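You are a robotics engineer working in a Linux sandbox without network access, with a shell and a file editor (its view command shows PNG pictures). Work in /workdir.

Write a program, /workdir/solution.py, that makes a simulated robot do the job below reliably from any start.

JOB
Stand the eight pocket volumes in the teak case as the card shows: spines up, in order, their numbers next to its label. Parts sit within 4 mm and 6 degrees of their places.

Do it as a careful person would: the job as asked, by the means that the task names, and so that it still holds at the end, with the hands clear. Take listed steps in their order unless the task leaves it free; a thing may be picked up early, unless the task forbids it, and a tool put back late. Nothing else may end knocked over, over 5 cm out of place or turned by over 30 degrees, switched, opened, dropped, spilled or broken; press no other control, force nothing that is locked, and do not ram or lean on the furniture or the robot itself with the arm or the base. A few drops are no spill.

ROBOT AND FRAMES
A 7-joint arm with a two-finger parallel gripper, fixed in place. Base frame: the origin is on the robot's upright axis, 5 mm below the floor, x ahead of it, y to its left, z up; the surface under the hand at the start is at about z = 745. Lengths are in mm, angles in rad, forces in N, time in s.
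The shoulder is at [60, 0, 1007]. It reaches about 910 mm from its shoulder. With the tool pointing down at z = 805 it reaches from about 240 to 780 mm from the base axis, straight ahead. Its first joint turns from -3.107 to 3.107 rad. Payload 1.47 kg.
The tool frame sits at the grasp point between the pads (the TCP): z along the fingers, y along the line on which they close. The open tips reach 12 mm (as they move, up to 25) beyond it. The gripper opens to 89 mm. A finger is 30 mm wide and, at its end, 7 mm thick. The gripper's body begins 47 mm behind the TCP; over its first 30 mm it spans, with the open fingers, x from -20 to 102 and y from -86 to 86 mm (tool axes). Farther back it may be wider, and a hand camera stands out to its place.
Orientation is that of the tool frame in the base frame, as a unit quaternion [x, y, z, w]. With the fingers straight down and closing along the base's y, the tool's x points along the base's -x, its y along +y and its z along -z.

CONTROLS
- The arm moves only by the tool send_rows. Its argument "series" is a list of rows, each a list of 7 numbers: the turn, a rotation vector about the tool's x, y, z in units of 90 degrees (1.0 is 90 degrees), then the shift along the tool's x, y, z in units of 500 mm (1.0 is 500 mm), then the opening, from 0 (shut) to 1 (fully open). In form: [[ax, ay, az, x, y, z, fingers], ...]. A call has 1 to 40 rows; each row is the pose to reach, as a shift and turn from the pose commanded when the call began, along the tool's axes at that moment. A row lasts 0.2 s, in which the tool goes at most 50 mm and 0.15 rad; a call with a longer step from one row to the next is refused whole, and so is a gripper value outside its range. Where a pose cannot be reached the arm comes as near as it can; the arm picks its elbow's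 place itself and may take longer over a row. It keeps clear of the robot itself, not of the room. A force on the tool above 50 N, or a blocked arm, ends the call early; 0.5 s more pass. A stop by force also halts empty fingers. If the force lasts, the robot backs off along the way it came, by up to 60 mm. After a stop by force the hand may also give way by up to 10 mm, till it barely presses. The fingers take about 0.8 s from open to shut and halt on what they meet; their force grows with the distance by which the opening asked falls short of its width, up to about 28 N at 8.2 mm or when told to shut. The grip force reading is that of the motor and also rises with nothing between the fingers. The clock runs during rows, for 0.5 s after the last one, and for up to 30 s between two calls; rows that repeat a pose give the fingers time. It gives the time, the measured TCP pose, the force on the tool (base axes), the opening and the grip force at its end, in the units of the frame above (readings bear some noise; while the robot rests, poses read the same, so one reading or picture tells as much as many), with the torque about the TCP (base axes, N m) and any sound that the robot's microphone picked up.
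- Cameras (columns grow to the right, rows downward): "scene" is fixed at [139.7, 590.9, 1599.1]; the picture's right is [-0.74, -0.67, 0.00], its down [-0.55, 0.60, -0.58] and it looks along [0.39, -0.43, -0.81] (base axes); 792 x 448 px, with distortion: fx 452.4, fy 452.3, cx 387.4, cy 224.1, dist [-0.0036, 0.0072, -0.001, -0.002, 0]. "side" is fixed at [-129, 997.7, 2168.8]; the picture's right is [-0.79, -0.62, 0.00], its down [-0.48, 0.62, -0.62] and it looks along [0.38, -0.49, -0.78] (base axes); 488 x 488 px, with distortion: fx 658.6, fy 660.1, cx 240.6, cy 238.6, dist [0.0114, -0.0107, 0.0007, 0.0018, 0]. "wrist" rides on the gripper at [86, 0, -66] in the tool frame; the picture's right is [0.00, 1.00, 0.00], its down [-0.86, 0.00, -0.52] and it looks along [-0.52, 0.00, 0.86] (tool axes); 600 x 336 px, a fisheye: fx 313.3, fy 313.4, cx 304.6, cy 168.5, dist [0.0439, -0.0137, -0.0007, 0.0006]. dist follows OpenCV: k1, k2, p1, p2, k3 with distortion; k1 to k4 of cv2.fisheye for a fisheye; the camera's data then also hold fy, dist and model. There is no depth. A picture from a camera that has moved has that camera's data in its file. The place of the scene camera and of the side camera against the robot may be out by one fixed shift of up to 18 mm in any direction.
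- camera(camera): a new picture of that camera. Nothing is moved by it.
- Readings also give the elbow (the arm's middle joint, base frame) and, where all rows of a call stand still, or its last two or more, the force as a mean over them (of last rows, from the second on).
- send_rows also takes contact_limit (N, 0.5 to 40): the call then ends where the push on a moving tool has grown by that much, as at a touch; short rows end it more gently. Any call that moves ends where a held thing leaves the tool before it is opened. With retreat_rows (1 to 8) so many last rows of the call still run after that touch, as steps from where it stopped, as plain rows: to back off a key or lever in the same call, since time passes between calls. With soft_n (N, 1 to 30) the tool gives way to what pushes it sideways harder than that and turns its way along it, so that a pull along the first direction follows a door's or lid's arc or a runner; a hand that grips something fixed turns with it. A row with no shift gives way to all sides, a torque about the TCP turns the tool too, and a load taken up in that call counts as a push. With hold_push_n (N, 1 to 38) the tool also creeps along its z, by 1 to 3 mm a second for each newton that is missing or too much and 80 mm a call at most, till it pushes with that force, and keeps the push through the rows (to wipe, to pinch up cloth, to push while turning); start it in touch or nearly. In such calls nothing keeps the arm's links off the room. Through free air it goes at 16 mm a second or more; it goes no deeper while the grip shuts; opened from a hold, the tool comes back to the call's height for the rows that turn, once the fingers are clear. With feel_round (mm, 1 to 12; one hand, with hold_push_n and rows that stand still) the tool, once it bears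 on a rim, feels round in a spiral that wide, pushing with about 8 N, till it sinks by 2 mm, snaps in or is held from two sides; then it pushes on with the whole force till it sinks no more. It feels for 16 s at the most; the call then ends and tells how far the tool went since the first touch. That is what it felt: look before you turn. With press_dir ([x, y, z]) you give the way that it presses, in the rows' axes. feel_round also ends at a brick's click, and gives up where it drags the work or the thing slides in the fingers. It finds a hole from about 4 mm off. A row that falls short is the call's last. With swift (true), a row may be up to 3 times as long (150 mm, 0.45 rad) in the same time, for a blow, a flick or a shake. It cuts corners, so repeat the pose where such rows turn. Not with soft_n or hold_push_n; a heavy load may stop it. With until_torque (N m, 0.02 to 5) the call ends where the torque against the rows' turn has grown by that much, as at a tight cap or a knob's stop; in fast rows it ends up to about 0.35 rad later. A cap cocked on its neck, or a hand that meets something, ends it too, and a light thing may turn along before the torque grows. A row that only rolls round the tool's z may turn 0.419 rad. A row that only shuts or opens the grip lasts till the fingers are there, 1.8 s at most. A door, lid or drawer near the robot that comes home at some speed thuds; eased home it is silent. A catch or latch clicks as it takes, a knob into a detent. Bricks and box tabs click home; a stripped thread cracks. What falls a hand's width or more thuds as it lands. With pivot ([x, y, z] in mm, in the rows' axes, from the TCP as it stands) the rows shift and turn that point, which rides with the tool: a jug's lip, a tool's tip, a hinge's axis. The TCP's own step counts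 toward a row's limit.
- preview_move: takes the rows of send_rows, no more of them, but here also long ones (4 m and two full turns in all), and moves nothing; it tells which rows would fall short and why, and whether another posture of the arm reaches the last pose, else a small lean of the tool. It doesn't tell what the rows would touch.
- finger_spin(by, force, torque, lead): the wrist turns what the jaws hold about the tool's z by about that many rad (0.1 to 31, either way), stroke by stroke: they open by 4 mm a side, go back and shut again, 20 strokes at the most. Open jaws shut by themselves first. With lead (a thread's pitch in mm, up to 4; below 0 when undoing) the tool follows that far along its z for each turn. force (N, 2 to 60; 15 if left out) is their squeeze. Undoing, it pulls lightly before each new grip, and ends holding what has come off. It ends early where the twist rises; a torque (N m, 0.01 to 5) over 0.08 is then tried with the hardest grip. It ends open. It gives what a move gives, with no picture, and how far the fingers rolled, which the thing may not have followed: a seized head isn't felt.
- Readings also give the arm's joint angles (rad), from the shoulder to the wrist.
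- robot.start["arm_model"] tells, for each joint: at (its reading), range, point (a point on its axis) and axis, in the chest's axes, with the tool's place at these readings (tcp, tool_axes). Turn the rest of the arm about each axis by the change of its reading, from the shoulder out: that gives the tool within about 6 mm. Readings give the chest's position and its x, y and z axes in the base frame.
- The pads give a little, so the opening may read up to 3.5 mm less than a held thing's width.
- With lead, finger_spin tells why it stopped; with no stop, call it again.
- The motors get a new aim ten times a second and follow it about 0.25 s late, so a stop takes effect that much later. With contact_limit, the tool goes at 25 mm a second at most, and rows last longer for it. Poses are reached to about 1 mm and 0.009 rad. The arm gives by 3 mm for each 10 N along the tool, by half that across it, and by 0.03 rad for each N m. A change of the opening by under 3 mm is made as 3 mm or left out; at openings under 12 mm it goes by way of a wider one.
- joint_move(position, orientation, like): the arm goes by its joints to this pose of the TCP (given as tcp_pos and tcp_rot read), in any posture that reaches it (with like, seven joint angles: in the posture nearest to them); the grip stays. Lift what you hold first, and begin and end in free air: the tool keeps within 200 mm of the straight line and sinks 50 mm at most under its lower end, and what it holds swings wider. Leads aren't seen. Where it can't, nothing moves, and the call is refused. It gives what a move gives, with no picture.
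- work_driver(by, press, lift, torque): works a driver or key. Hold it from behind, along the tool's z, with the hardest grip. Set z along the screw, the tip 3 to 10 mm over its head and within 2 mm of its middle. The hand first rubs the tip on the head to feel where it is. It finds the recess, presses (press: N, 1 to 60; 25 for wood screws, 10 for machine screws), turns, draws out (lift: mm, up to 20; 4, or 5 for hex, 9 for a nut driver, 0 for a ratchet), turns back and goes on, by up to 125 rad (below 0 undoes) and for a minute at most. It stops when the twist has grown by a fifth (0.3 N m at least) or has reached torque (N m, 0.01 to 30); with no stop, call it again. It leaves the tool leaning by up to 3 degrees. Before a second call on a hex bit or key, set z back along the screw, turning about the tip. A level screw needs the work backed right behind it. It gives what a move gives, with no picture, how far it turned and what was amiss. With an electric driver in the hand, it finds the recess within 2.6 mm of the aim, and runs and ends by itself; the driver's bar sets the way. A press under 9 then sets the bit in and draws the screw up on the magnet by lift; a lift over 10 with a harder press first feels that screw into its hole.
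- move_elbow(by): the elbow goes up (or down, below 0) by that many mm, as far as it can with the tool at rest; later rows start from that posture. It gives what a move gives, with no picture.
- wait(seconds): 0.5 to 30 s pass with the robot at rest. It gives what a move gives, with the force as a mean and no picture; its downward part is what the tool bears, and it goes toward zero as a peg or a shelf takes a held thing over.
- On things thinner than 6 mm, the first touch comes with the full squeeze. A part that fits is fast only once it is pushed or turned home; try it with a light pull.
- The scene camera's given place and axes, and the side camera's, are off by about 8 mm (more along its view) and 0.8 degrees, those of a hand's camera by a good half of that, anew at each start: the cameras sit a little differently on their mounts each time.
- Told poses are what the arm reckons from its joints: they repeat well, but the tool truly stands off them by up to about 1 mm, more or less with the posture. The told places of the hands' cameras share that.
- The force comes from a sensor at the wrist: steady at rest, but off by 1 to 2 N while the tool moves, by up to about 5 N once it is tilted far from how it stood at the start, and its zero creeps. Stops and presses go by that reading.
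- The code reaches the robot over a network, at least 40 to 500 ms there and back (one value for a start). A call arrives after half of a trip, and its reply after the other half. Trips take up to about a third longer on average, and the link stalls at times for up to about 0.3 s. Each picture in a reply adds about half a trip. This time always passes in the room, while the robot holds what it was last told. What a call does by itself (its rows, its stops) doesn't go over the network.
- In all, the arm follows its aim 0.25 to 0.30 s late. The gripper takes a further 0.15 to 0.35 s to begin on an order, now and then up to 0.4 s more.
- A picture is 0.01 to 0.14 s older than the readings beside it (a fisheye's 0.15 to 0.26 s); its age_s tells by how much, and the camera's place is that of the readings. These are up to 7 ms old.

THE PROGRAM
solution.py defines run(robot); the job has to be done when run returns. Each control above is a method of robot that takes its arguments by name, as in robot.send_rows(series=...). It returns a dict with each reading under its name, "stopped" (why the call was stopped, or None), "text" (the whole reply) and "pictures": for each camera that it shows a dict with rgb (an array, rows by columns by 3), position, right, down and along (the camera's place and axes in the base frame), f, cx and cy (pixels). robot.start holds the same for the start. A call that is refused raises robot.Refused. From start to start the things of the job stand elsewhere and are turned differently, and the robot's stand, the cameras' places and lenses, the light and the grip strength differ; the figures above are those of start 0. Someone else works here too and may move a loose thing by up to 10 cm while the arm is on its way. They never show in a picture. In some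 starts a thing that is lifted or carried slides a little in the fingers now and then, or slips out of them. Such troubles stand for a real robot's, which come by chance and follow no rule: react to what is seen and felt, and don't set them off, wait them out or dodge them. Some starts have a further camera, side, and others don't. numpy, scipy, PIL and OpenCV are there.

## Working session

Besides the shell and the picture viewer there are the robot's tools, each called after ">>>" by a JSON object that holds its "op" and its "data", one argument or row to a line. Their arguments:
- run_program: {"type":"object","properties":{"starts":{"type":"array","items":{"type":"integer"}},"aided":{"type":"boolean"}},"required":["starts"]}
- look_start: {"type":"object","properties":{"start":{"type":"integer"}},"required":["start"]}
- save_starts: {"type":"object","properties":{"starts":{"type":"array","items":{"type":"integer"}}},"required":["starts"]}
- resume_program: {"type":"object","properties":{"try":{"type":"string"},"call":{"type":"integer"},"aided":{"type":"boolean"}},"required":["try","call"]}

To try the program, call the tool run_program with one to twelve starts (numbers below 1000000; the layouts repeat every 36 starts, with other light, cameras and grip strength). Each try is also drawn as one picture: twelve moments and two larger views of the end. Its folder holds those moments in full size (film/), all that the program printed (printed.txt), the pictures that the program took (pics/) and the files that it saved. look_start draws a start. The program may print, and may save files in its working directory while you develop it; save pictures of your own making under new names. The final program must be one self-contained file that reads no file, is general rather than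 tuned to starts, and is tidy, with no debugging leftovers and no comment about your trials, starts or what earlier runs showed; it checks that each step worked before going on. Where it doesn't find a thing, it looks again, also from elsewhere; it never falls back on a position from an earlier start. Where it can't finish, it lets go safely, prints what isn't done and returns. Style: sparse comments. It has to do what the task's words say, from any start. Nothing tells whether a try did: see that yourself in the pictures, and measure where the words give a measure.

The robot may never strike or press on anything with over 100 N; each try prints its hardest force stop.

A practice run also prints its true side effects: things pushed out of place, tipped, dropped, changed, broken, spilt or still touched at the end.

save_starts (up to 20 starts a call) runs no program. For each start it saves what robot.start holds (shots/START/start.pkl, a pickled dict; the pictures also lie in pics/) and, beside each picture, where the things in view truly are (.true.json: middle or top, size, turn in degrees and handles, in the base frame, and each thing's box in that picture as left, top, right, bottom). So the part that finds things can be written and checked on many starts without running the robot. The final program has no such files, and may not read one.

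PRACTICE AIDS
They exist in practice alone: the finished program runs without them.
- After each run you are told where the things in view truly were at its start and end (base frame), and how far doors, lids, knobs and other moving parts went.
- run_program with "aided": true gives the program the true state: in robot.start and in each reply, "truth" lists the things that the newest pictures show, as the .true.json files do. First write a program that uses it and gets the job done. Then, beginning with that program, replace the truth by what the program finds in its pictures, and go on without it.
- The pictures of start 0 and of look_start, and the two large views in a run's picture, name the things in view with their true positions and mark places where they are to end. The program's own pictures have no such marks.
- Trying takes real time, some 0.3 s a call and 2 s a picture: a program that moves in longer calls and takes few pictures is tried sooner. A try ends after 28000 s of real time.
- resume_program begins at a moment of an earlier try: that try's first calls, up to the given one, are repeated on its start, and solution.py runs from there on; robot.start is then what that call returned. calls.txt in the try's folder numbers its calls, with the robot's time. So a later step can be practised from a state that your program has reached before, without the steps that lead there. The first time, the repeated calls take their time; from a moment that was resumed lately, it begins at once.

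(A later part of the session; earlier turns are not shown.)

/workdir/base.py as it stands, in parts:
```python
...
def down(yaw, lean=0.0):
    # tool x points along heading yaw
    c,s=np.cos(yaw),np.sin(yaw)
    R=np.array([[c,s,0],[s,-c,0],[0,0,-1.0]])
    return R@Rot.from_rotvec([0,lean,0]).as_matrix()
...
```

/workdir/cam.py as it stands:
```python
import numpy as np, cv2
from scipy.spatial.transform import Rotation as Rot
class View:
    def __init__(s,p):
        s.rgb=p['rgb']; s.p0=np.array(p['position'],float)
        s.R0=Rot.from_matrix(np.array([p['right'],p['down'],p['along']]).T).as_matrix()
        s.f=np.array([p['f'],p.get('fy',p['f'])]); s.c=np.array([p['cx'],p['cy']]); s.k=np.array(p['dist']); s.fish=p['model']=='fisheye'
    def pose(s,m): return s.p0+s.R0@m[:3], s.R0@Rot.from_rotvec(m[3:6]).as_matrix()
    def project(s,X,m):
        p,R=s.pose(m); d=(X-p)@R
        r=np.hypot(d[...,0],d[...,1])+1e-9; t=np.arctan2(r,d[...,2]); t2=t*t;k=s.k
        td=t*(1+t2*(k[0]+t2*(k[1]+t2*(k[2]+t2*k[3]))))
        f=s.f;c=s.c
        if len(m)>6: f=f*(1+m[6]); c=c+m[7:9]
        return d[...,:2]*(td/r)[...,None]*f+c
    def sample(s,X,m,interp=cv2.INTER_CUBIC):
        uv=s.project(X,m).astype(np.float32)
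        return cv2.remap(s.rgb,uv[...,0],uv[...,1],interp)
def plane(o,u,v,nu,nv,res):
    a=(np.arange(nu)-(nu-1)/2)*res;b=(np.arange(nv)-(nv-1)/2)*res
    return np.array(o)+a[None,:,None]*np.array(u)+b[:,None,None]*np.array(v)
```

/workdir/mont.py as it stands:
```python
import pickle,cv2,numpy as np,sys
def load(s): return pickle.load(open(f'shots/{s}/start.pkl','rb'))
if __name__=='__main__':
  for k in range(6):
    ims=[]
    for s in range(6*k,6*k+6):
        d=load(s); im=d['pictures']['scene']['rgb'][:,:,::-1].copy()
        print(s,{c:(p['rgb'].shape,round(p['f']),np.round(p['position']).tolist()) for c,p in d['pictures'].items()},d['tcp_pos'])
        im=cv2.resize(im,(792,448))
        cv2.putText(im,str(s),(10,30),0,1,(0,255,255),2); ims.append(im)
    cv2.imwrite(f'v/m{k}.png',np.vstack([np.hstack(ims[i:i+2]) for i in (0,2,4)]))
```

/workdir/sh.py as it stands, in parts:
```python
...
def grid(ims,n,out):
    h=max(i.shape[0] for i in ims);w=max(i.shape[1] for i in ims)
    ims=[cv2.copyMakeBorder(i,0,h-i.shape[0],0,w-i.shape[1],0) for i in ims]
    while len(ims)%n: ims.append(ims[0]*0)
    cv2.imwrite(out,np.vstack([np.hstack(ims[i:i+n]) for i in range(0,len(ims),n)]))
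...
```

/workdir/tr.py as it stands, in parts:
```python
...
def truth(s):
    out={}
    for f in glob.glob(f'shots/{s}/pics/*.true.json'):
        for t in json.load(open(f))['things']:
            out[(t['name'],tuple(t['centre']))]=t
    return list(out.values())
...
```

>>> {"op": "run_program", "data": {
  "starts": [22],
  "aided": true
}}

```text
start 22: the program ran to its end; ended at 139 s after 90 calls; force stops 0; side effects: none; picture: runs/004_start22/film.png
truly, at the start (base frame, mm): teak book case middle [418.0, 70.0, 782.0], turned -175.0 degrees; pocket volume middle [418.0, 385.0, 804.0], turned -59.0 degrees; pocket volume middle [446.0, 339.0, 804.0], turned 121.0 degrees; pocket volume middle [474.0, 293.0, 804.0], turned -59.0 degrees; pocket volume middle [502.0, 247.0, 804.0], turned -59.0 degrees; pocket volume middle [353.0, -93.0, 804.0], turned -82.0 degrees; pocket volume middle [360.0, -146.0, 804.0], turned 98.0 degrees; pocket volume middle [367.0, -200.0, 804.0], turned -82.0 degrees; pocket volume middle [374.0, -253.0, 804.0], turned -82.0 degrees; sorting stand middle [364.0, -173.0, 761.0], turned -82.0 degrees; sorting stand middle [460.0, 316.0, 761.0], turned -59.0 degrees; picture card middle [707.0, -60.0, 875.0], turned -91.0 degrees
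truly, at the end (base frame, mm): teak book case middle [418.0, 70.0, 782.0], turned -175.0 degrees; pocket volume middle [418.0, 385.0, 804.0], turned -59.0 degrees; pocket volume middle [446.0, 339.0, 804.0], turned 121.0 degrees; pocket volume middle [474.0, 293.0, 804.0], turned -59.0 degrees; pocket volume middle [502.0, 247.0, 804.0], turned -59.0 degrees; pocket volume middle [353.0, -93.0, 804.0], turned -82.0 degrees; pocket volume middle [360.0, -146.0, 804.0], turned 98.0 degrees; pocket volume middle [367.0, -200.0, 804.0], turned -82.0 degrees; pocket volume middle [374.0, -253.0, 804.0], turned -82.0 degrees; sorting stand middle [460.0, 316.0, 761.0], turned -59.0 degrees; sorting stand middle [364.0, -173.0, 761.0], turned -82.0 degrees; picture card middle [707.0, -60.0, 875.0], turned -91.0 degrees
9.3 err [ 0.6 -0.2  0.7] [-0.001  -0.0017 -0.0014] [0.962, 0.141, -0.215, 1.74, 0.03, 1.262, -1.372] [121.9, 69.0, 1290.0] 
jm t 82.8 err [ 0.3 -0.1  0.5] [-0.0022  0.0027  0.0025] [0.126, 0.75, 0.925, 1.096, -0.424, 1.915, -2.745] [276.1, 70.1, 1200.1] 
jm t 85.1 err [ 0.2 -0.1  0.1] [-0.001   0.0008 -0.0039] [0.356, 0.979, 0.845, 0.853, -0.457, 1.979, -2.684] [292.0, 127.9, 1142.3] 
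jm t 88.0 err [ 0.1 -0.4 -0.1] [-0.0005  0.0009 -0.002 ] [0.03, 1.319, 1.709, 0.897, -1.194, 2.279, -2.597] [340.0, 61.1, 1087.0] 
jm t 91.1 err [-0.1 -0.7 -0.2] [-0.0039 -0.0011 -0.0026] [-0.545, 1.203, 2.002, 1.869, -1.077, 1.845, -2.208] [311.8, -97.0, 1132.8] 
jm t 96.8 err [ 0.4 -0.3  0.5] [ 0.0024  0.0007 -0.0006] [-1.234, -1.26, 1.295, 1.653, 0.859, 1.649, 1.141] [17.0, 276.0, 1110.0] 
jm t 99.1 err [ 0.1  0.4 -0. ] [-0.0023 -0.0049  0.0021] [-1.157, -1.478, 1.398, 1.531, 0.941, 1.665, 1.393] [-10.0, 287.1, 1043.1] 
jm t 102.1 err [-0.1  0.5 -0.2] [0.0005 0.0002 0.0013] [-1.143, -1.424, 1.442, 1.679, 0.888, 1.543, 1.309] [-13.0, 284.0, 1055.9] 
jm t 104.4 err [-0.6  0.4  0.3] [ 0.0024 -0.0003  0.0027] [-1.157, -1.396, 1.457, 1.794, 0.873, 1.445, 1.215] [-8.1, 284.0, 1064.1] 
jm t 106.4 err [-0.7  0.3 -0.4] [0.0027 0.004  0.0017] [-1.199, -1.353, 1.478, 1.88, 0.855, 1.347, 1.127] [5.0, 285.0, 1075.1] 
jm t 109.1 err [-0.3  0.8  0.3] [-0.0027 -0.0008  0.0004] [-1.37, -0.892, 1.398, 1.726, 0.873, 1.604, 1.0] [67.0, 228.0, 1198.2] 
jm t 113.1 err [-0.2 -0.1  0.3] [-0.0024  0.0005 -0.0005] [-0.262, -0.337, 0.899, 2.297, 0.342, 0.682, -0.103] [7.1, 57.2, 1294.0] 
jm t 115.5 err [-0.4 -0.2  0.3] [-0.001   0.0027  0.0001] [0.031, -0.23, 0.794, 2.51, 0.058, 0.318, 0.26] [28.1, 36.2, 1301.0] 
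jm t 118.2 err [ 0.5 -0.7  0. ] [-0.0001  0.005   0.0026] [0.122, -0.237, 0.468, 2.564, 0.271, 0.304, -0.175] [34.1, 20.9, 1303.1] 
jm t 121.3 err [ 0.2 -0.2  0. ] [ 0.0044 -0.0009  0.0018] [0.599, 0.279, 0.066, 1.557, -0.016, 1.304, 0.124] [165.8, 77.1, 1274.0] 
jm t 124.7 err [ 0.3 -0.1  0.4] [-0.0019  0.0002  0.001 ] [0.682, -0.963, -0.422, 2.841, -0.667, 0.812, 0.627] [-92.1, -151.1, 1214.0] 
jm t 128.6 err [-0.1 -0.   0.7] [0.0009 0.001  0.0006] [1.379, -1.208, -1.154, 2.321, -0.595, 1.347, -1.056] [55.9, -270.9, 1131.1] 
jm t 131.9 err [-0.1 -0.1  0.3] [ 0.001  -0.0003  0.0054] [2.201, -1.136, -1.351, 1.695, -0.728, 2.063, -2.272] [255.1, -179.8, 1141.0] 
jm t 137.9 err [ 0.2 -0.6  0.4] [-0.0009 -0.001   0.0006] [2.066, 1.117, -1.934, 2.218, 0.52, 1.408, 1.29] [-18.0, 247.9, 1152.2]
```

```bash
cd /workdir; cat >> cam.py <<'E'
def rays(s,uv,m):
    f=s.f;c=s.c
    if len(m)>6: f=f*(1+m[6]); c=c+m[7:9]
    x=(uv-c)/f; td=np.linalg.norm(x,axis=-1)+1e-12; t=td.copy();k=s.k
    for _ in range(8): t2=t*t; t=td/(1+t2*(k[0]+t2*(k[1]+t2*(k[2]+t2*k[3]))))
    p,R=s.pose(m)
    return p,np.concatenate([x*(np.sin(t)/td)[...,None],np.cos(t)[...,None]],-1)@R.T
def hit(s,uv,m,z):
    p,d=rays(s,uv,m); return p+d*((z-p[2])/d[...,2])[...,None]
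E
cat > cal1.py <<'E'
import pickle,itertools
from cam import *; from tr import truth; from sh import grid
from scipy.optimize import least_squares
np.set_printoptions(precision=4,suppress=True,linewidth=150)
S=pickle.load(open('runs/004_start22/shots.pkl','rb'))
V=[View(s['pictures']['wrist']) for s in S]
m=np.zeros(9); sift=cv2.SIFT_create(contrastThreshold=0.03); bf=cv2.BFMatcher()
M=[]
for c in ([364,-173,855.3],[460,316,855.3]):
    G=plane(c,[1,0,0],[0,-1,0],540,540,.5); K={}
    for i,v in enumerate(V):
        if np.linalg.norm(v.p0-c)>300: continue
        im=cv2.cvtColor(v.sample(G,m),cv2.COLOR_RGB2GRAY)
        k,d=sift.detectAndCompute(im,None)
        if len(k)<20: continue
        p=np.array([x.pt for x in k])-.25; X=G[0,0]+np.c_[p[:,0]*.5,-p[:,1]*.5,0*p[:,0]]
        K[i]=(X,v.project(X,m),d)
    for i,j in itertools.combinations(K,2):
        g=[a for a,b in bf.knnMatch(K[i][2],K[j][2],2) if a.distance<.7*b.distance and np.linalg.norm(K[i][0][a.queryIdx]-K[j][0][a.trainIdx])<25]
        if len(g)<15: continue
        qi=[a.queryIdx for a in g];ti=[a.trainIdx for a in g]
        H,ok=cv2.findHomography(K[i][0][qi,:2],K[j][0][ti,:2],cv2.RANSAC,.6); ok=ok.ravel()>0
        if ok.sum()>=15: M.append((i,j,K[i][1][qi][ok][:60],K[j][1][ti][ok][:60]) if ok.sum()<=60 else (i,j,K[i][1][qi][ok][::ok.sum()//40],K[j][1][ti][ok][::ok.sum()//40]))
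print(len(V),len(M))
for intr in (0,1):
    def F(x):
        mm=x[1:]
        return np.concatenate([(hit(V[i],a,mm,x[0])-hit(V[j],b,mm,x[0]))[:,:2].ravel() for i,j,a,b in M])
    r=least_squares(F,np.r_[855.3,np.zeros(9 if intr else 6)],loss='soft_l1',f_scale=.3,x_scale='jac')
    print(r.x,np.sqrt(np.mean(r.fun**2)))
    if not intr: x0=r.x
ids=sorted({i for a in M for i in a[:2]})
def F(x):
    d={i:x[1:7]+x[7+6*k:13+6*k] for k,i in enumerate(ids)}
    return np.concatenate([(hit(V[i],a,d[i],x[0])-hit(V[j],b,d[j],x[0]))[:,:2].ravel() for i,j,a,b in M]+[(x[7:].reshape(-1,6)/[.4,.4,.4,.001,.001,.001]).ravel()])
r=least_squares(F,np.r_[x0,np.zeros(6*len(ids))],x_scale='jac',max_nfev=4)
print(r.x[:7],np.sqrt(np.mean(r.fun**2))); D=r.x[7:].reshape(-1,6); print(D.std(0))
print(np.array([V[i].R0@D[k,:3] for k,i in enumerate(ids)]).round(1).T)
pickle.dump((r.x[:7],{i:r.x[1:7]+D[k] for k,i in enumerate(ids)}),open('cal22.pkl','wb'))
E
time python3 cal1.py
```

```text
45 360
[858.0701  -0.3866   4.7049  -9.8809  -0.0008   0.0017   0.0026] 1.0148618842747164
[857.8467  -0.4303   5.1325 -10.0944  -0.0244   0.0033   0.0027   0.0016   0.4547   7.9569] 0.9774709742809347
[857.8019  -0.242    4.4665  -8.6256  -0.0018   0.001    0.0016] 0.4306753790657311
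[0.4423 0.515  0.8512 0.001  0.0012 0.003 ]
[[ 0.4  0.1 -0.6 -0.2  0.1 -0.1 -0.1 -0.5 -0.4  0.1  0.  -0.2  0.1  0.3  0.4  0.3  0.   0.2  0.2 -0.2  0.1  0.5  0.3  0.1  0.1  0.  -0.6 -0.8 -1.2
  -0.7  0.1  0.3  0.1  0.3  0.3  0.6  0.   0.6  0.4 -0.5]
 [-0.1 -0.9 -0.5 -0.1  0.3 -0.2  0.6  0.2  0.8  0.6  0.5 -0.6 -0.7 -0.2  0.2  0.   0.1 -0.1  0.2 -0.1 -0.2 -0.8 -0.5 -0.1 -0.  -0.5  0.  -0.8  0.2
   0.   0.9  0.3  0.6  1.   1.   0.3  0.1 -1.  -0.5 -0.1]
 [-0.3  0.  -0.   0.6  0.6 -0.8  0.4  0.6  0.9 -0.3 -0.7 -0.7 -0.6 -0.2  0.4 -0.2 -0.5 -0.6  0.1 -0.5 -1.  -0.5 -0.2 -0.1  0.2 -0.9 -1.4 -1.1 -0.9
  -1.   1.3  1.3  1.7  1.9  1.9  2.   0.  -0.4  0.2 -1. ]]
real	1m3.046s
user	1m9.390s
sys	0m1.127s
```

```bash
cd /workdir; cat > cal2.py <<'E'
import pickle,re
from cam import *; from base import down
np.set_printoptions(precision=4,suppress=True,linewidth=150)
S=pickle.load(open('runs/004_start22/shots.pkl','rb'))
V=[View(s['pictures']['wrist']) for s in S]
C=[]
def look(c,h,yaw,lean):
    R=down(np.radians(yaw),lean)
    cam=np.array(c)-R@np.array([-0.52,0,0.86])*h
    C.append((cam-R@np.array([86,0,-66.]),R))
for c,y in (([364,-173,855],-82),([460,316,855],-59)):
    u=np.array([np.cos(np.radians(y)),np.sin(np.radians(y)),0]); C.append(None)
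    for yaw in (y+180,y+270,y+360,y+450):
        look(c,240,yaw,0.4)
        if yaw in (y+180,y+360):
            for d in (-81,-27,27,81): look(c+d*u,150,yaw,0.54)
        else:
            for d in (-54,54): look(c+d*u,180,yaw,0.5)
        look(c,260,yaw,0.0)
for yaw in (5,95,185,275): look([418,70,822],260,yaw,0.5)
L=open('runs/004_start22/printed.txt').read().splitlines(); print(len(L),len(C))
k=1;A=[];B=[];E=[]
for c,l in zip(C,L):
    if c is None: continue
    e=[np.array(x.split(),float) for x in re.findall(r'\[([^\]]*)\]',l)[:2]]
    v=V[k];k+=1; p,R=c
    N=Rot.from_matrix(np.array([[0,1,0],[-.856,0,-.517],[-.517,0,.856]]).T).as_matrix()
    A.append(np.r_[R.T@(v.p0-p),Rot.from_matrix(R.T@v.R0@N.T).as_rotvec()])
    p=p+e[0];R=Rot.from_rotvec(e[1]).as_matrix()@R
    B.append(np.r_[R.T@(v.p0-p),Rot.from_matrix(R.T@v.R0@N.T).as_rotvec()]);E.append(np.r_[e[0],e[1]])
for X in (A,B,E): print(np.mean(X,0),np.std(X,0))
print(S[1]['taken'],S[1]['text'],{k:v for k,v in S[1]['pictures']['wrist'].items() if k!='rgb'})
from mont import load
for s in range(4): print({k:v for k,v in load(s)['pictures']['wrist'].items() if k in('f','fy','cx','cy','dist')})
E
python3 cal2.py
```

```text
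46 46
[ 86.1366  -0.0725 -66.6962   0.0003   0.0001  -0.0009] [0.5128 0.3509 0.2705 0.0019 0.002  0.002 ]
[ 86.1509  -0.1018 -66.5482   0.0003   0.      -0.0006] [0.3125 0.2736 0.3075 0.0013 0.0016 0.0015]
[-0.0318  0.1318  0.1477  0.0001 -0.0004  0.0002] [0.3771 0.43   0.2816 0.002  0.0023 0.0024]
 taken {'position': array([ 359.2, -138. , 1094.9]), 'right': array([0.9897, 0.1429, 0.0032]), 'down': array([ 0.1411, -0.98  ,  0.1401]), 'along': array([ 0.0232, -0.1382, -0.9902]), 'f': 313.3, 'cx': 304.6, 'cy': 168.5, 'fy': 313.4, 'dist': array([ 0.0439, -0.0137, -0.0007,  0.0006]), 'model': 'fisheye', 'age_s': 0.175}
{'f': 313.3, 'cx': 304.6, 'cy': 168.5, 'fy': 313.4, 'dist': array([ 0.0439, -0.0137, -0.0007,  0.0006])}
{'f': 313.3, 'cx': 304.6, 'cy': 168.5, 'fy': 313.4, 'dist': array([ 0.0439, -0.0137, -0.0007,  0.0006])}
{'f': 313.3, 'cx': 304.6, 'cy': 168.5, 'fy': 313.4, 'dist': array([ 0.0439, -0.0137, -0.0007,  0.0006])}
{'f': 313.3, 'cx': 304.6, 'cy': 168.5, 'fy': 313.4, 'dist': array([ 0.0439, -0.0137, -0.0007,  0.0006])}
```

```bash
cd /workdir; sed -i 's/^print(len(V),len(M))/pickle.dump(M,open("M22.pkl","wb")); raise SystemExit/' cal1.py; python3 cal1.py; cat > cal3.py <<'E'
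import pickle,itertools
from cam import *; from tr import truth; from sh import grid
from scipy.optimize import least_squares
np.set_printoptions(precision=4,suppress=True,linewidth=150)
S=pickle.load(open('runs/004_start22/shots.pkl','rb'))
V=[View(s['pictures']['wrist']) for s in S]
M=pickle.load(open('M22.pkl','rb'))
def tri(i,j,a,b,mi,mj):
    p,d=rays(V[i],a,mi);q,e=rays(V[j],b,mj); n=np.cross(d,e); nn=np.linalg.norm(n,axis=1)
    t=np.einsum('ij,ij->i',np.cross(q-p,e),n)/nn**2
    return (n@(q-p))/nn, p+d*t[:,None],nn
M=[x for x in M if np.linalg.norm(V[x[0]].p0-V[x[1]].p0)>40]
def F(x): return np.concatenate([tri(*a,x,x)[0] for a in M])
for n in (9,6):
    r=least_squares(F,np.zeros(n),loss='soft_l1',f_scale=.3,x_scale='jac'); print(r.x,r.fun.std())
X=np.concatenate([(lambda t:t[1][t[2]>.4])(tri(*a,r.x,r.x)) for a in M])
im=np.full((600,1400,3),255,np.uint8)
for k,(c,y) in enumerate((([364,-173,855],-82),([460,316,855],-59))):
    u=np.array([np.cos(np.radians(y)),np.sin(np.radians(y)),0])
    for x in X[np.linalg.norm(X-c,axis=1)<140]:
        cv2.circle(im,(int(700+(x-c)@u*7),int(150+300*k-(x[2]-855)*14)),0,(0,0,0))
    cv2.line(im,(0,150+300*k),(1400,150+300*k),(0,0,255))
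cv2.imwrite('v/g.png',im)
E
python3 cal3.py
```

```text
[-0.3717  4.5669 -9.6482 -0.0186  0.0079  0.0027  0.0008  2.0302  5.6968] 0.8470311913653469
[-0.3898  3.9506 -9.9027 -0.003   0.0015  0.0026] 0.8612834888464308
```

View /workdir/v/g.png

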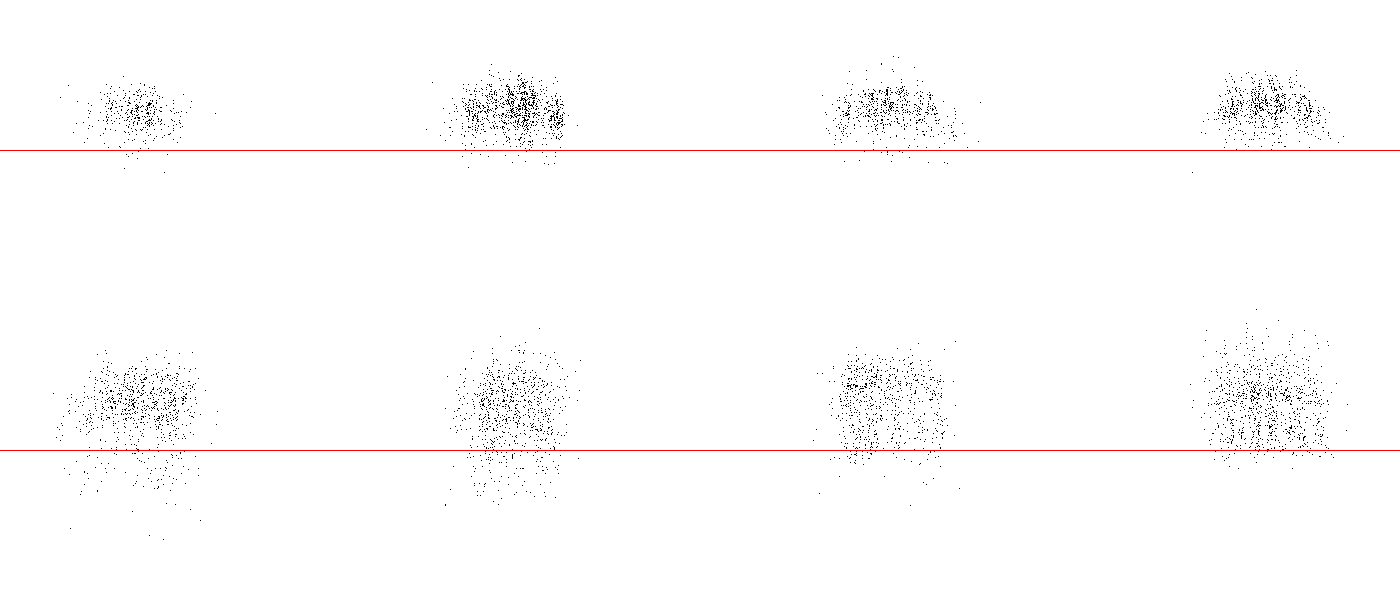

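```bash
cd /workdir; cat > cal4.py <<'E'
import pickle,itertools,re,copy
from cam import *; from kin import *
from scipy.optimize import least_squares
np.set_printoptions(precision=4,suppress=True,linewidth=150)
S=pickle.load(open('runs/004_start22/shots.pkl','rb'))
V=[View(s['pictures']['wrist']) for s in S]
M=pickle.load(open('M22.pkl','rb')); K=Kin(S[0])
L=open('runs/004_start22/printed.txt').read().splitlines()
Q=[np.array(S[0]['joint angles'])]+[np.array(eval(re.findall(r'\[[^\]]*\]',l)[2])) for k,l in enumerate(L) if k not in (0,21)]
J=[];D=[]
for v,q in zip(V,Q):
    p,R,P,A=K.fk(q); D.append(R.T@(v.p0-p))
    J.append(np.r_[v.R0.T@np.cross(A,v.p0-P).T,v.R0.T@A.T])
print(np.mean(D,0),np.std(D,0))
def tri(i,j,a,b,mi,mj):
    p,d=rays(V[i],a,mi);q,e=rays(V[j],b,mj); n=np.cross(d,e); nn=np.linalg.norm(n,axis=1)
    t=np.einsum('ij,ij->i',np.cross(q-p,e),n)/nn**2
    return (n@(q-p))/nn, p+d*t[:,None],nn
M=[x for x in M if np.linalg.norm(V[x[0]].p0-V[x[1]].p0)>40]
def run(f,n,pr):
    def F(x):
        m=[f(x,i) for i in range(len(V))]
        return np.concatenate([tri(*a,m[a[0]],m[a[1]])[0] for a in M]+[x*pr])
    r=least_squares(F,np.zeros(n),x_scale='jac',max_nfev=4); 
    m=[f(r.x,i) for i in range(len(V))]
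    X=np.concatenate([(lambda t:t[1][t[2]>.4])(tri(*a,m[a[0]],m[a[1]])) for a in M])
    print(r.x[:16],r.fun.std(),np.median(X[:,2])); return r.x,m,X
run(lambda x,i:x[:6]+J[i]@x[6:13],13,np.r_[np.zeros(6),np.ones(7)*1000])
run(lambda x,i:np.r_[x[:6]+J[i]@x[6:13],x[13:]],16,np.r_[np.zeros(6),np.ones(7)*1000,0,0,0])
x,m,X=run(lambda x,i:x[:6]+np.r_[V[i].R0.T@x[6+3*i:9+3*i],0,0,0],6+3*45,np.r_[np.zeros(6),np.ones(135)])
for i in range(1,41,2): print(Q[i].round(1),x[6+3*i:9+3*i].round(1))
x,m,X=run(lambda x,i:x[:6]+x[6+6*i:12+6*i],6+6*45,np.r_[np.zeros(6),np.tile([1,1,1,400,400,400],45)])
print(x[6:].reshape(-1,6).std(0))
pickle.dump(m,open('cal22.pkl','wb'))
im=np.full((300,1400,3),255,np.uint8)
for k,(c,y) in enumerate((([364,-173,855],-82),([460,316,855],-59))):
    u=np.array([np.cos(np.radians(y)),np.sin(np.radians(y)),0])
    for x in X[np.linalg.norm(X-c,axis=1)<140]:
        cv2.circle(im,(int(700+(x-c)@u*7),int(100+150*k-(x[2]-855)*14)),0,(0,0,0))
    cv2.line(im,(0,100+150*k),(1400,100+150*k),(0,0,255))
cv2.imwrite('v/g.png',im)
E
time python3 cal4.py
```

```text
[ 86.1725  -0.1372 -66.5751] [0.42   0.2506 0.4093]
[-0.0008  0.0425  0.1331 -0.0002 -0.      0.      0.      0.0001 -0.     -0.     -0.     -0.0001  0.    ] 3.21196916176933 848.3953995138895
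[-0.0006  0.0357  0.1109 -0.0002 -0.      0.      0.      0.0001 -0.     -0.     -0.     -0.0001  0.      0.0004  0.0007 -0.0486] 3.196780076010649 848.4298550944824
[-0.0007  0.0361  0.1131 -0.0002 -0.      0.      0.      0.     -0.      0.0054 -0.0336  0.0288 -0.0029 -0.0322 -0.0198 -0.0002] 3.186245712985849 848.3989799336015
[ 0.7 -0.5 -1.2  2.1 -0.1  1.5 -2.1] [ 0. -0.  0.]
[ 0.9 -0.5 -1.6  2.2 -0.1  1.3 -2.2] [-0. -0. -0.]
[ 1.2 -0.7 -1.9  1.8 -0.3  1.5 -2.2] [ 0. -0. -0.]
[ 1.8 -1.6 -0.9  1.8 -1.1  2.6 -2.5] [0. 0. 0.]
[ 1.7 -1.6 -1.1  1.8 -1.3  2.5 -2.8] [ 0.  0. -0.]
[-0.3 -0.6  0.1  2.6 -0.4  1.1  1.3] [-0.  0.  0.]
[-0.4 -0.6  0.3  2.8 -0.5  0.8  1.7] [-0.  0. -0.]
[-0.6 -0.4  0.2  2.7 -0.7  0.6  1.5] [ 0.  0. -0.]
[ 0.3 -1.1 -0.8  2.6 -0.7  1.1 -0.2] [-0.  -0.   0.1]
[ 0.2 -1.  -1.1  2.7 -0.7  0.8 -0.5] [-0. -0.  0.]
[ 0.3  0.1  0.2  1.8  0.4  1.2 -1.8] [ 0. -0.  0.]
[ 0.3  0.2  0.1  2.   0.6  1.1 -2. ] [ 0.  -0.  -0.1]
[ 0.2  0.3  0.   1.9  0.5  1.2 -2.2] [ 0. -0.  0.]
[ 0.1  0.8  0.9  1.1 -0.4  1.9 -2.7] [0. 0. 0.]
[ 0.   1.3  1.7  0.9 -1.2  2.3 -2.6] [ 0.  0. -0.]
[-1.2 -1.3  1.3  1.7  0.9  1.6  1.1] [0. 0. 0.]
[-1.1 -1.4  1.4  1.7  0.9  1.5  1.3] [-0.  0.  0.]
[-1.2 -1.4  1.5  1.9  0.9  1.3  1.1] [ 0.  0. -0.]
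[-0.3 -0.3  0.9  2.3  0.3  0.7 -0.1] [-0. -0.  0.]
[ 0.1 -0.2  0.5  2.6  0.3  0.3 -0.2] [-0.  -0.1  0. ]
[-0.0006  0.0308  0.0964 -0.0001 -0.      0.     -0.      0.     -0.      0.      0.     -0.      0.0028  0.0312  0.0069 -0.0001] 3.1582412094510586 848.3584567200303
[0.0066 0.0192 0.0165 0.0001 0.     0.0001]
real	1m44.740s
user	1m47.759s
sys	0m0.570s
```

View /workdir/v/g.png

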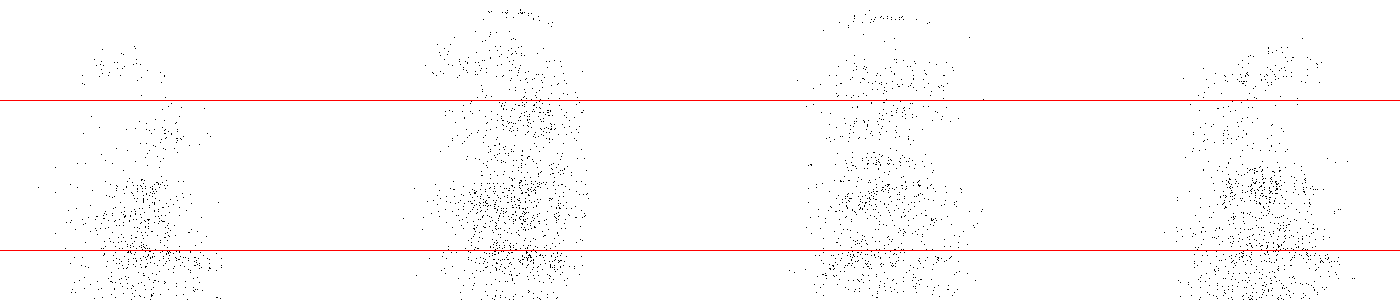

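```bash
cd /workdir; python3 - <<'E'
s=open('cal4.py').read()
s=s.replace("r=least_squares(F,np.zeros(n),x_scale='jac',max_nfev=4); ","r=gn(F,np.r_[-.4,4,-9.9,np.zeros(n-3)])")
s=s.replace("def run(","""class O: pass
def gn(F,x):
    for it in range(2):
        f=F(x); A=np.array([(F(x+1e-5*e)-f)/1e-5 for e in np.eye(len(x))]).T
        x=x-np.linalg.lstsq(A,f,rcond=None)[0]
    o=O();o.x=x;o.fun=F(x);return o
def run(""").replace("range(1,41,2)","range(1,41,3)")
open('cal4.py','w').write(s)
E
python3 cal4.py
```

```text
[ 86.1725  -0.1372 -66.5751] [0.42   0.2506 0.4093]
[-0.3787  3.8011 -9.2136 -0.0034  0.0016  0.0019 -0.0001  0.003  -0.002  -0.0005  0.0031 -0.0015 -0.0001] 0.29386982944048734 856.5406595201281
[-0.4317  3.8176 -9.0429 -0.0037 -0.0045  0.0018 -0.0004  0.003  -0.002  -0.0005  0.0032 -0.0015 -0.0001 -0.0007 -1.9581  0.1022] 0.2917893845380806 856.5235341297055
[-0.0836  4.332  -8.5696 -0.0025  0.0002  0.0046 -0.      0.      0.      0.4579 -0.4044 -0.3023  0.3508 -1.3696  0.1186  0.1573] 0.27509297079878264 857.8545137004661
[ 0.7 -0.5 -1.2  2.1 -0.1  1.5 -2.1] [ 0.5 -0.4 -0.3]
[ 1.1 -0.6 -1.8  2.  -0.2  1.4 -2.2] [ 0.  -0.2  1.1]
[ 1.8 -1.6 -0.9  1.8 -1.1  2.6 -2.5] [-0.3  0.5  0.3]
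[ 1.  -1.4 -0.9  2.3 -0.9  1.9 -2.9] [-0.1  0.9 -0.4]
[-0.4 -0.6  0.3  2.8 -0.5  0.8  1.7] [ 0.1 -0.4 -0.7]
[-0.3 -0.3 -0.3  2.2 -0.1  1.2  0.9] [ 0.2  0.5 -0.4]
[ 0.2 -1.  -1.1  2.7 -0.7  0.8 -0.5] [-0.   0.5  0.3]
[ 0.4  0.2  0.1  2.   0.6  1.  -1.9] [ 0.8 -0.9 -0.8]
[ 0.2  0.3  0.   1.9  0.5  1.2 -2.2] [-0.2 -0.3 -0. ]
[ 0.4  1.   0.8  0.9 -0.5  2.  -2.7] [-1.  -0.9 -1.2]
[-1.2 -1.3  1.3  1.7  0.9  1.6  1.1] [0.4 1.1 1.3]
[-1.2 -1.4  1.5  1.8  0.9  1.4  1.2] [0.5 1.  1.7]
[-0.3 -0.3  0.9  2.3  0.3  0.7 -0.1] [ 0.2  0.1 -0. ]
[ 0.6  0.3  0.1  1.6 -0.   1.3  0.1] [-0.5 -0.1 -1.2]
[ 0.2379  4.3964 -8.7461 -0.0022 -0.0014  0.0049 -0.     -0.      0.     -0.      0.      0.      0.4355  0.1895  0.2821 -0.0007] 0.23952387630342112 857.6869322108448
[0.4078 0.4865 0.8269 0.0011 0.0014 0.0018]
```

View /workdir/v/g.png

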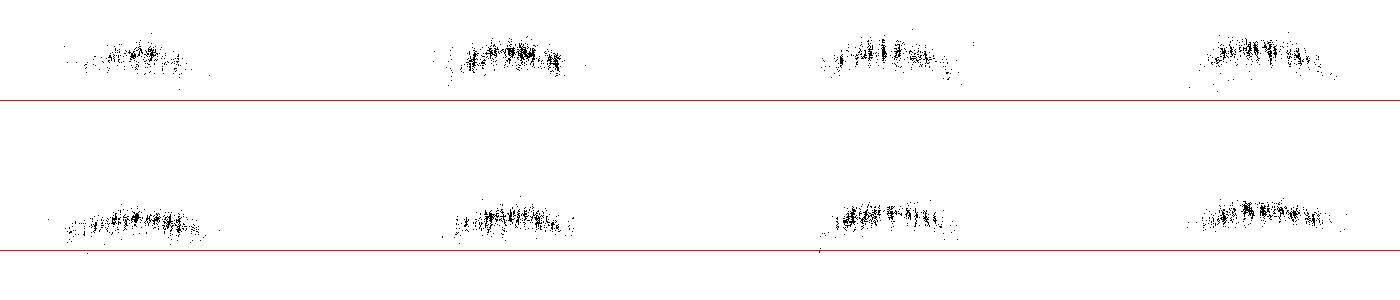

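```bash
cd /workdir; cat > tpl.py <<'E'
import pickle
from cam import *; from tr import truth; from sh import grid
np.set_printoptions(precision=2,suppress=True,linewidth=150)
S=pickle.load(open('runs/004_start22/shots.pkl','rb'))
V=[View(s['pictures']['wrist']) for s in S]; m=pickle.load(open('cal22.pkl','rb'))
TH={1:24,2:20,3:26,4:22,5:19,6:25,7:21,8:23}
B={n:[t for t in truth(22) if 'volume' in t['name'] and t['size'][0]==TH[n]][0] for n in TH}
res=.25
def surf(p,t,sag=2.6):
    c,s=np.cos(p[3]),np.sin(p[3]); X=plane(p[:3],[c,s,0],[s,-c,0],128,640,res)
    a=(np.arange(128)-63.5)*res; X[...,2]-=sag*np.minimum(1,(2*a/t)**2); return X
out={}
def edges(pr,lo,hi,sg):
    g=np.gradient(cv2.GaussianBlur(pr.reshape(-1,1),(0,0),1).ravel())*sg; i=lo+g[lo:hi].argmax(); return i+(g[i-1]-g[i+1])/2/(g[i-1]-2*g[i]+g[i+1])
for n in TH:
    p=np.array([*B[n]['centre'][:2],858.5 if n in (2,4,5,8) else 857.5,np.radians(B[n]['yaw'])])
    for it in range(3):
        X=surf(p,TH[n]); u=np.array([np.cos(p[3]),np.sin(p[3]),0]); I=[];W=[]
        for v,mm in zip(V,m):
            d=v.pose(mm)[0]-p[:3]
            if np.linalg.norm(d)>215 or abs(d@u)>62: continue
            uv=v.project(X,mm); ok=(uv[...,1]>3)&(uv[...,1]<332)&~((uv[...,1]>195)&(abs(abs(uv[...,0]-300)-170)<90))
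            I.append(v.sample(X,mm).astype(np.float32)); W.append(ok*(1.0 if abs(d@u)<35 else .3))
        k=np.argmax([w.mean() for w in W]); ref=I[k].mean(2); mask=np.zeros(ref.shape,np.uint8); h=int(TH[n]/2/res)-5; mask[25:-25,64-h:64+h]=1
        Hs=[]
        for im,w in zip(I,W):
            H=np.eye(2,3,dtype=np.float32)
            cc,H=cv2.findTransformECC(im.mean(2),ref,H,cv2.MOTION_AFFINE,(3,50,1e-5),cv2.erode(mask*(w>0),np.ones((9,1))),5); Hs.append(H)
        acc=0;ws=0
        for im,w,H in zip(I,W,Hs):
            im=cv2.warpAffine(im,H,(128,640),flags=cv2.INTER_CUBIC,borderMode=1); w=cv2.GaussianBlur(cv2.erode(w.astype(np.float32),np.ones((21,21))),(0,0),4)[...,None]+1e-6
            im=im*(220/np.percentile(im[450:510,40:88].mean(2),80))
            acc=acc+im*w; ws=ws+w
        T=acc/ws; g=T[...,1]
        l=edges(g[450:512].mean(0),15,45,1); r=edges(g[450:512].mean(0),83,113,-1)
        t=edges(g[:,64-h:64+h].mean(1),26,50,1); b=edges(g[:,64-h:64+h].mean(1),590,614,-1)
        hh=int(TH[n]/2/res)
        sl=[(edges(g[a:c].mean(0),max(1,64-hh-9),64-hh+9,1),edges(g[a:c].mean(0),64+hh-9,min(126,64+hh+9),-1)) for a,c in((40,105),(140,190),(535,600))]
        cs=[(a+c)/2-63.5 for a,c in sl]
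        da=((l+r)/2-63.5)*res; db=((t+b)/2-319.5)*res; dy=(cs[2]-cs[0])/495
        p[:2]+=(da-dy*40)*u[:2]+db*np.array([u[1],-u[0]]); p[3]+=dy
    R=T[...,0]-T[...,1]
    print(n,len(I),p,'label',round((r-l)*res,2),'bands',round((b-t)*res,2),'w',np.array([(c-a)*res for a,c in sl]),'c',np.array(cs)*res,'ends',(np.array([edges(R[:,50:78].mean(1),8,28,1),edges(R[:,50:78].mean(1),612,632,-1)])-319.5)*res)
    out[n]=(T,t,b)
pickle.dump(out,open('tpl.pkl','wb'))
grid([np.clip(out[n][0],0,255).astype(np.uint8)[:,:,::-1] for n in range(8,0,-1)],8,'v/g.png')
E
python3 tpl.py
```

```text
1 8 [473.37 293.08 857.5   -1.02] label 16.21 bands 140.08 w [21.04 25.24 23.9 ] c [-0.19  1.65 -0.21] ends [-74.79  74.68]
2 8 [ 360.63 -146.23  858.5     1.71] label 16.31 bands 139.34 w [18.89 19.62 18.35] c [0.69 0.23 0.68] ends [-74.34  74.21]
3 6 [417.75 384.68 857.5   -1.02] label 16.14 bands 139.63 w [23.78 25.43 23.27] c [-0.34  0.23 -0.34] ends [-74.58  74.41]
4 6 [ 374.69 -252.42  858.5    -1.44] label 15.93 bands 139.37 w [22.12 21.7  21.44] c [-0.22 -0.27 -0.22] ends [-74.32  74.33]
5 6 [353.28 -93.29 858.5   -1.44] label 15.89 bands 138.98 w [18.53 18.81 17.77] c [-0.22 -0.04 -0.22] ends [-74.3   74.11]
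6 6 [501.4  246.83 857.5   -1.03] label 16.25 bands 140.25 w [23.19 24.78 23.09] c [ 0.49 -0.19  0.49] ends [-74.8   74.67]
7 8 [445.64 339.1  857.5    2.11] label 16.06 bands 139.95 w [19.79 20.57 18.96] c [-0.6  -0.31 -0.61] ends [-74.68  74.55]
8 8 [ 367.54 -199.22  858.5    -1.44] label 16.14 bands 139.28 w [21.78 23.   22.47] c [ 0.11 -0.18  0.11] ends [-74.35  74.15]
```

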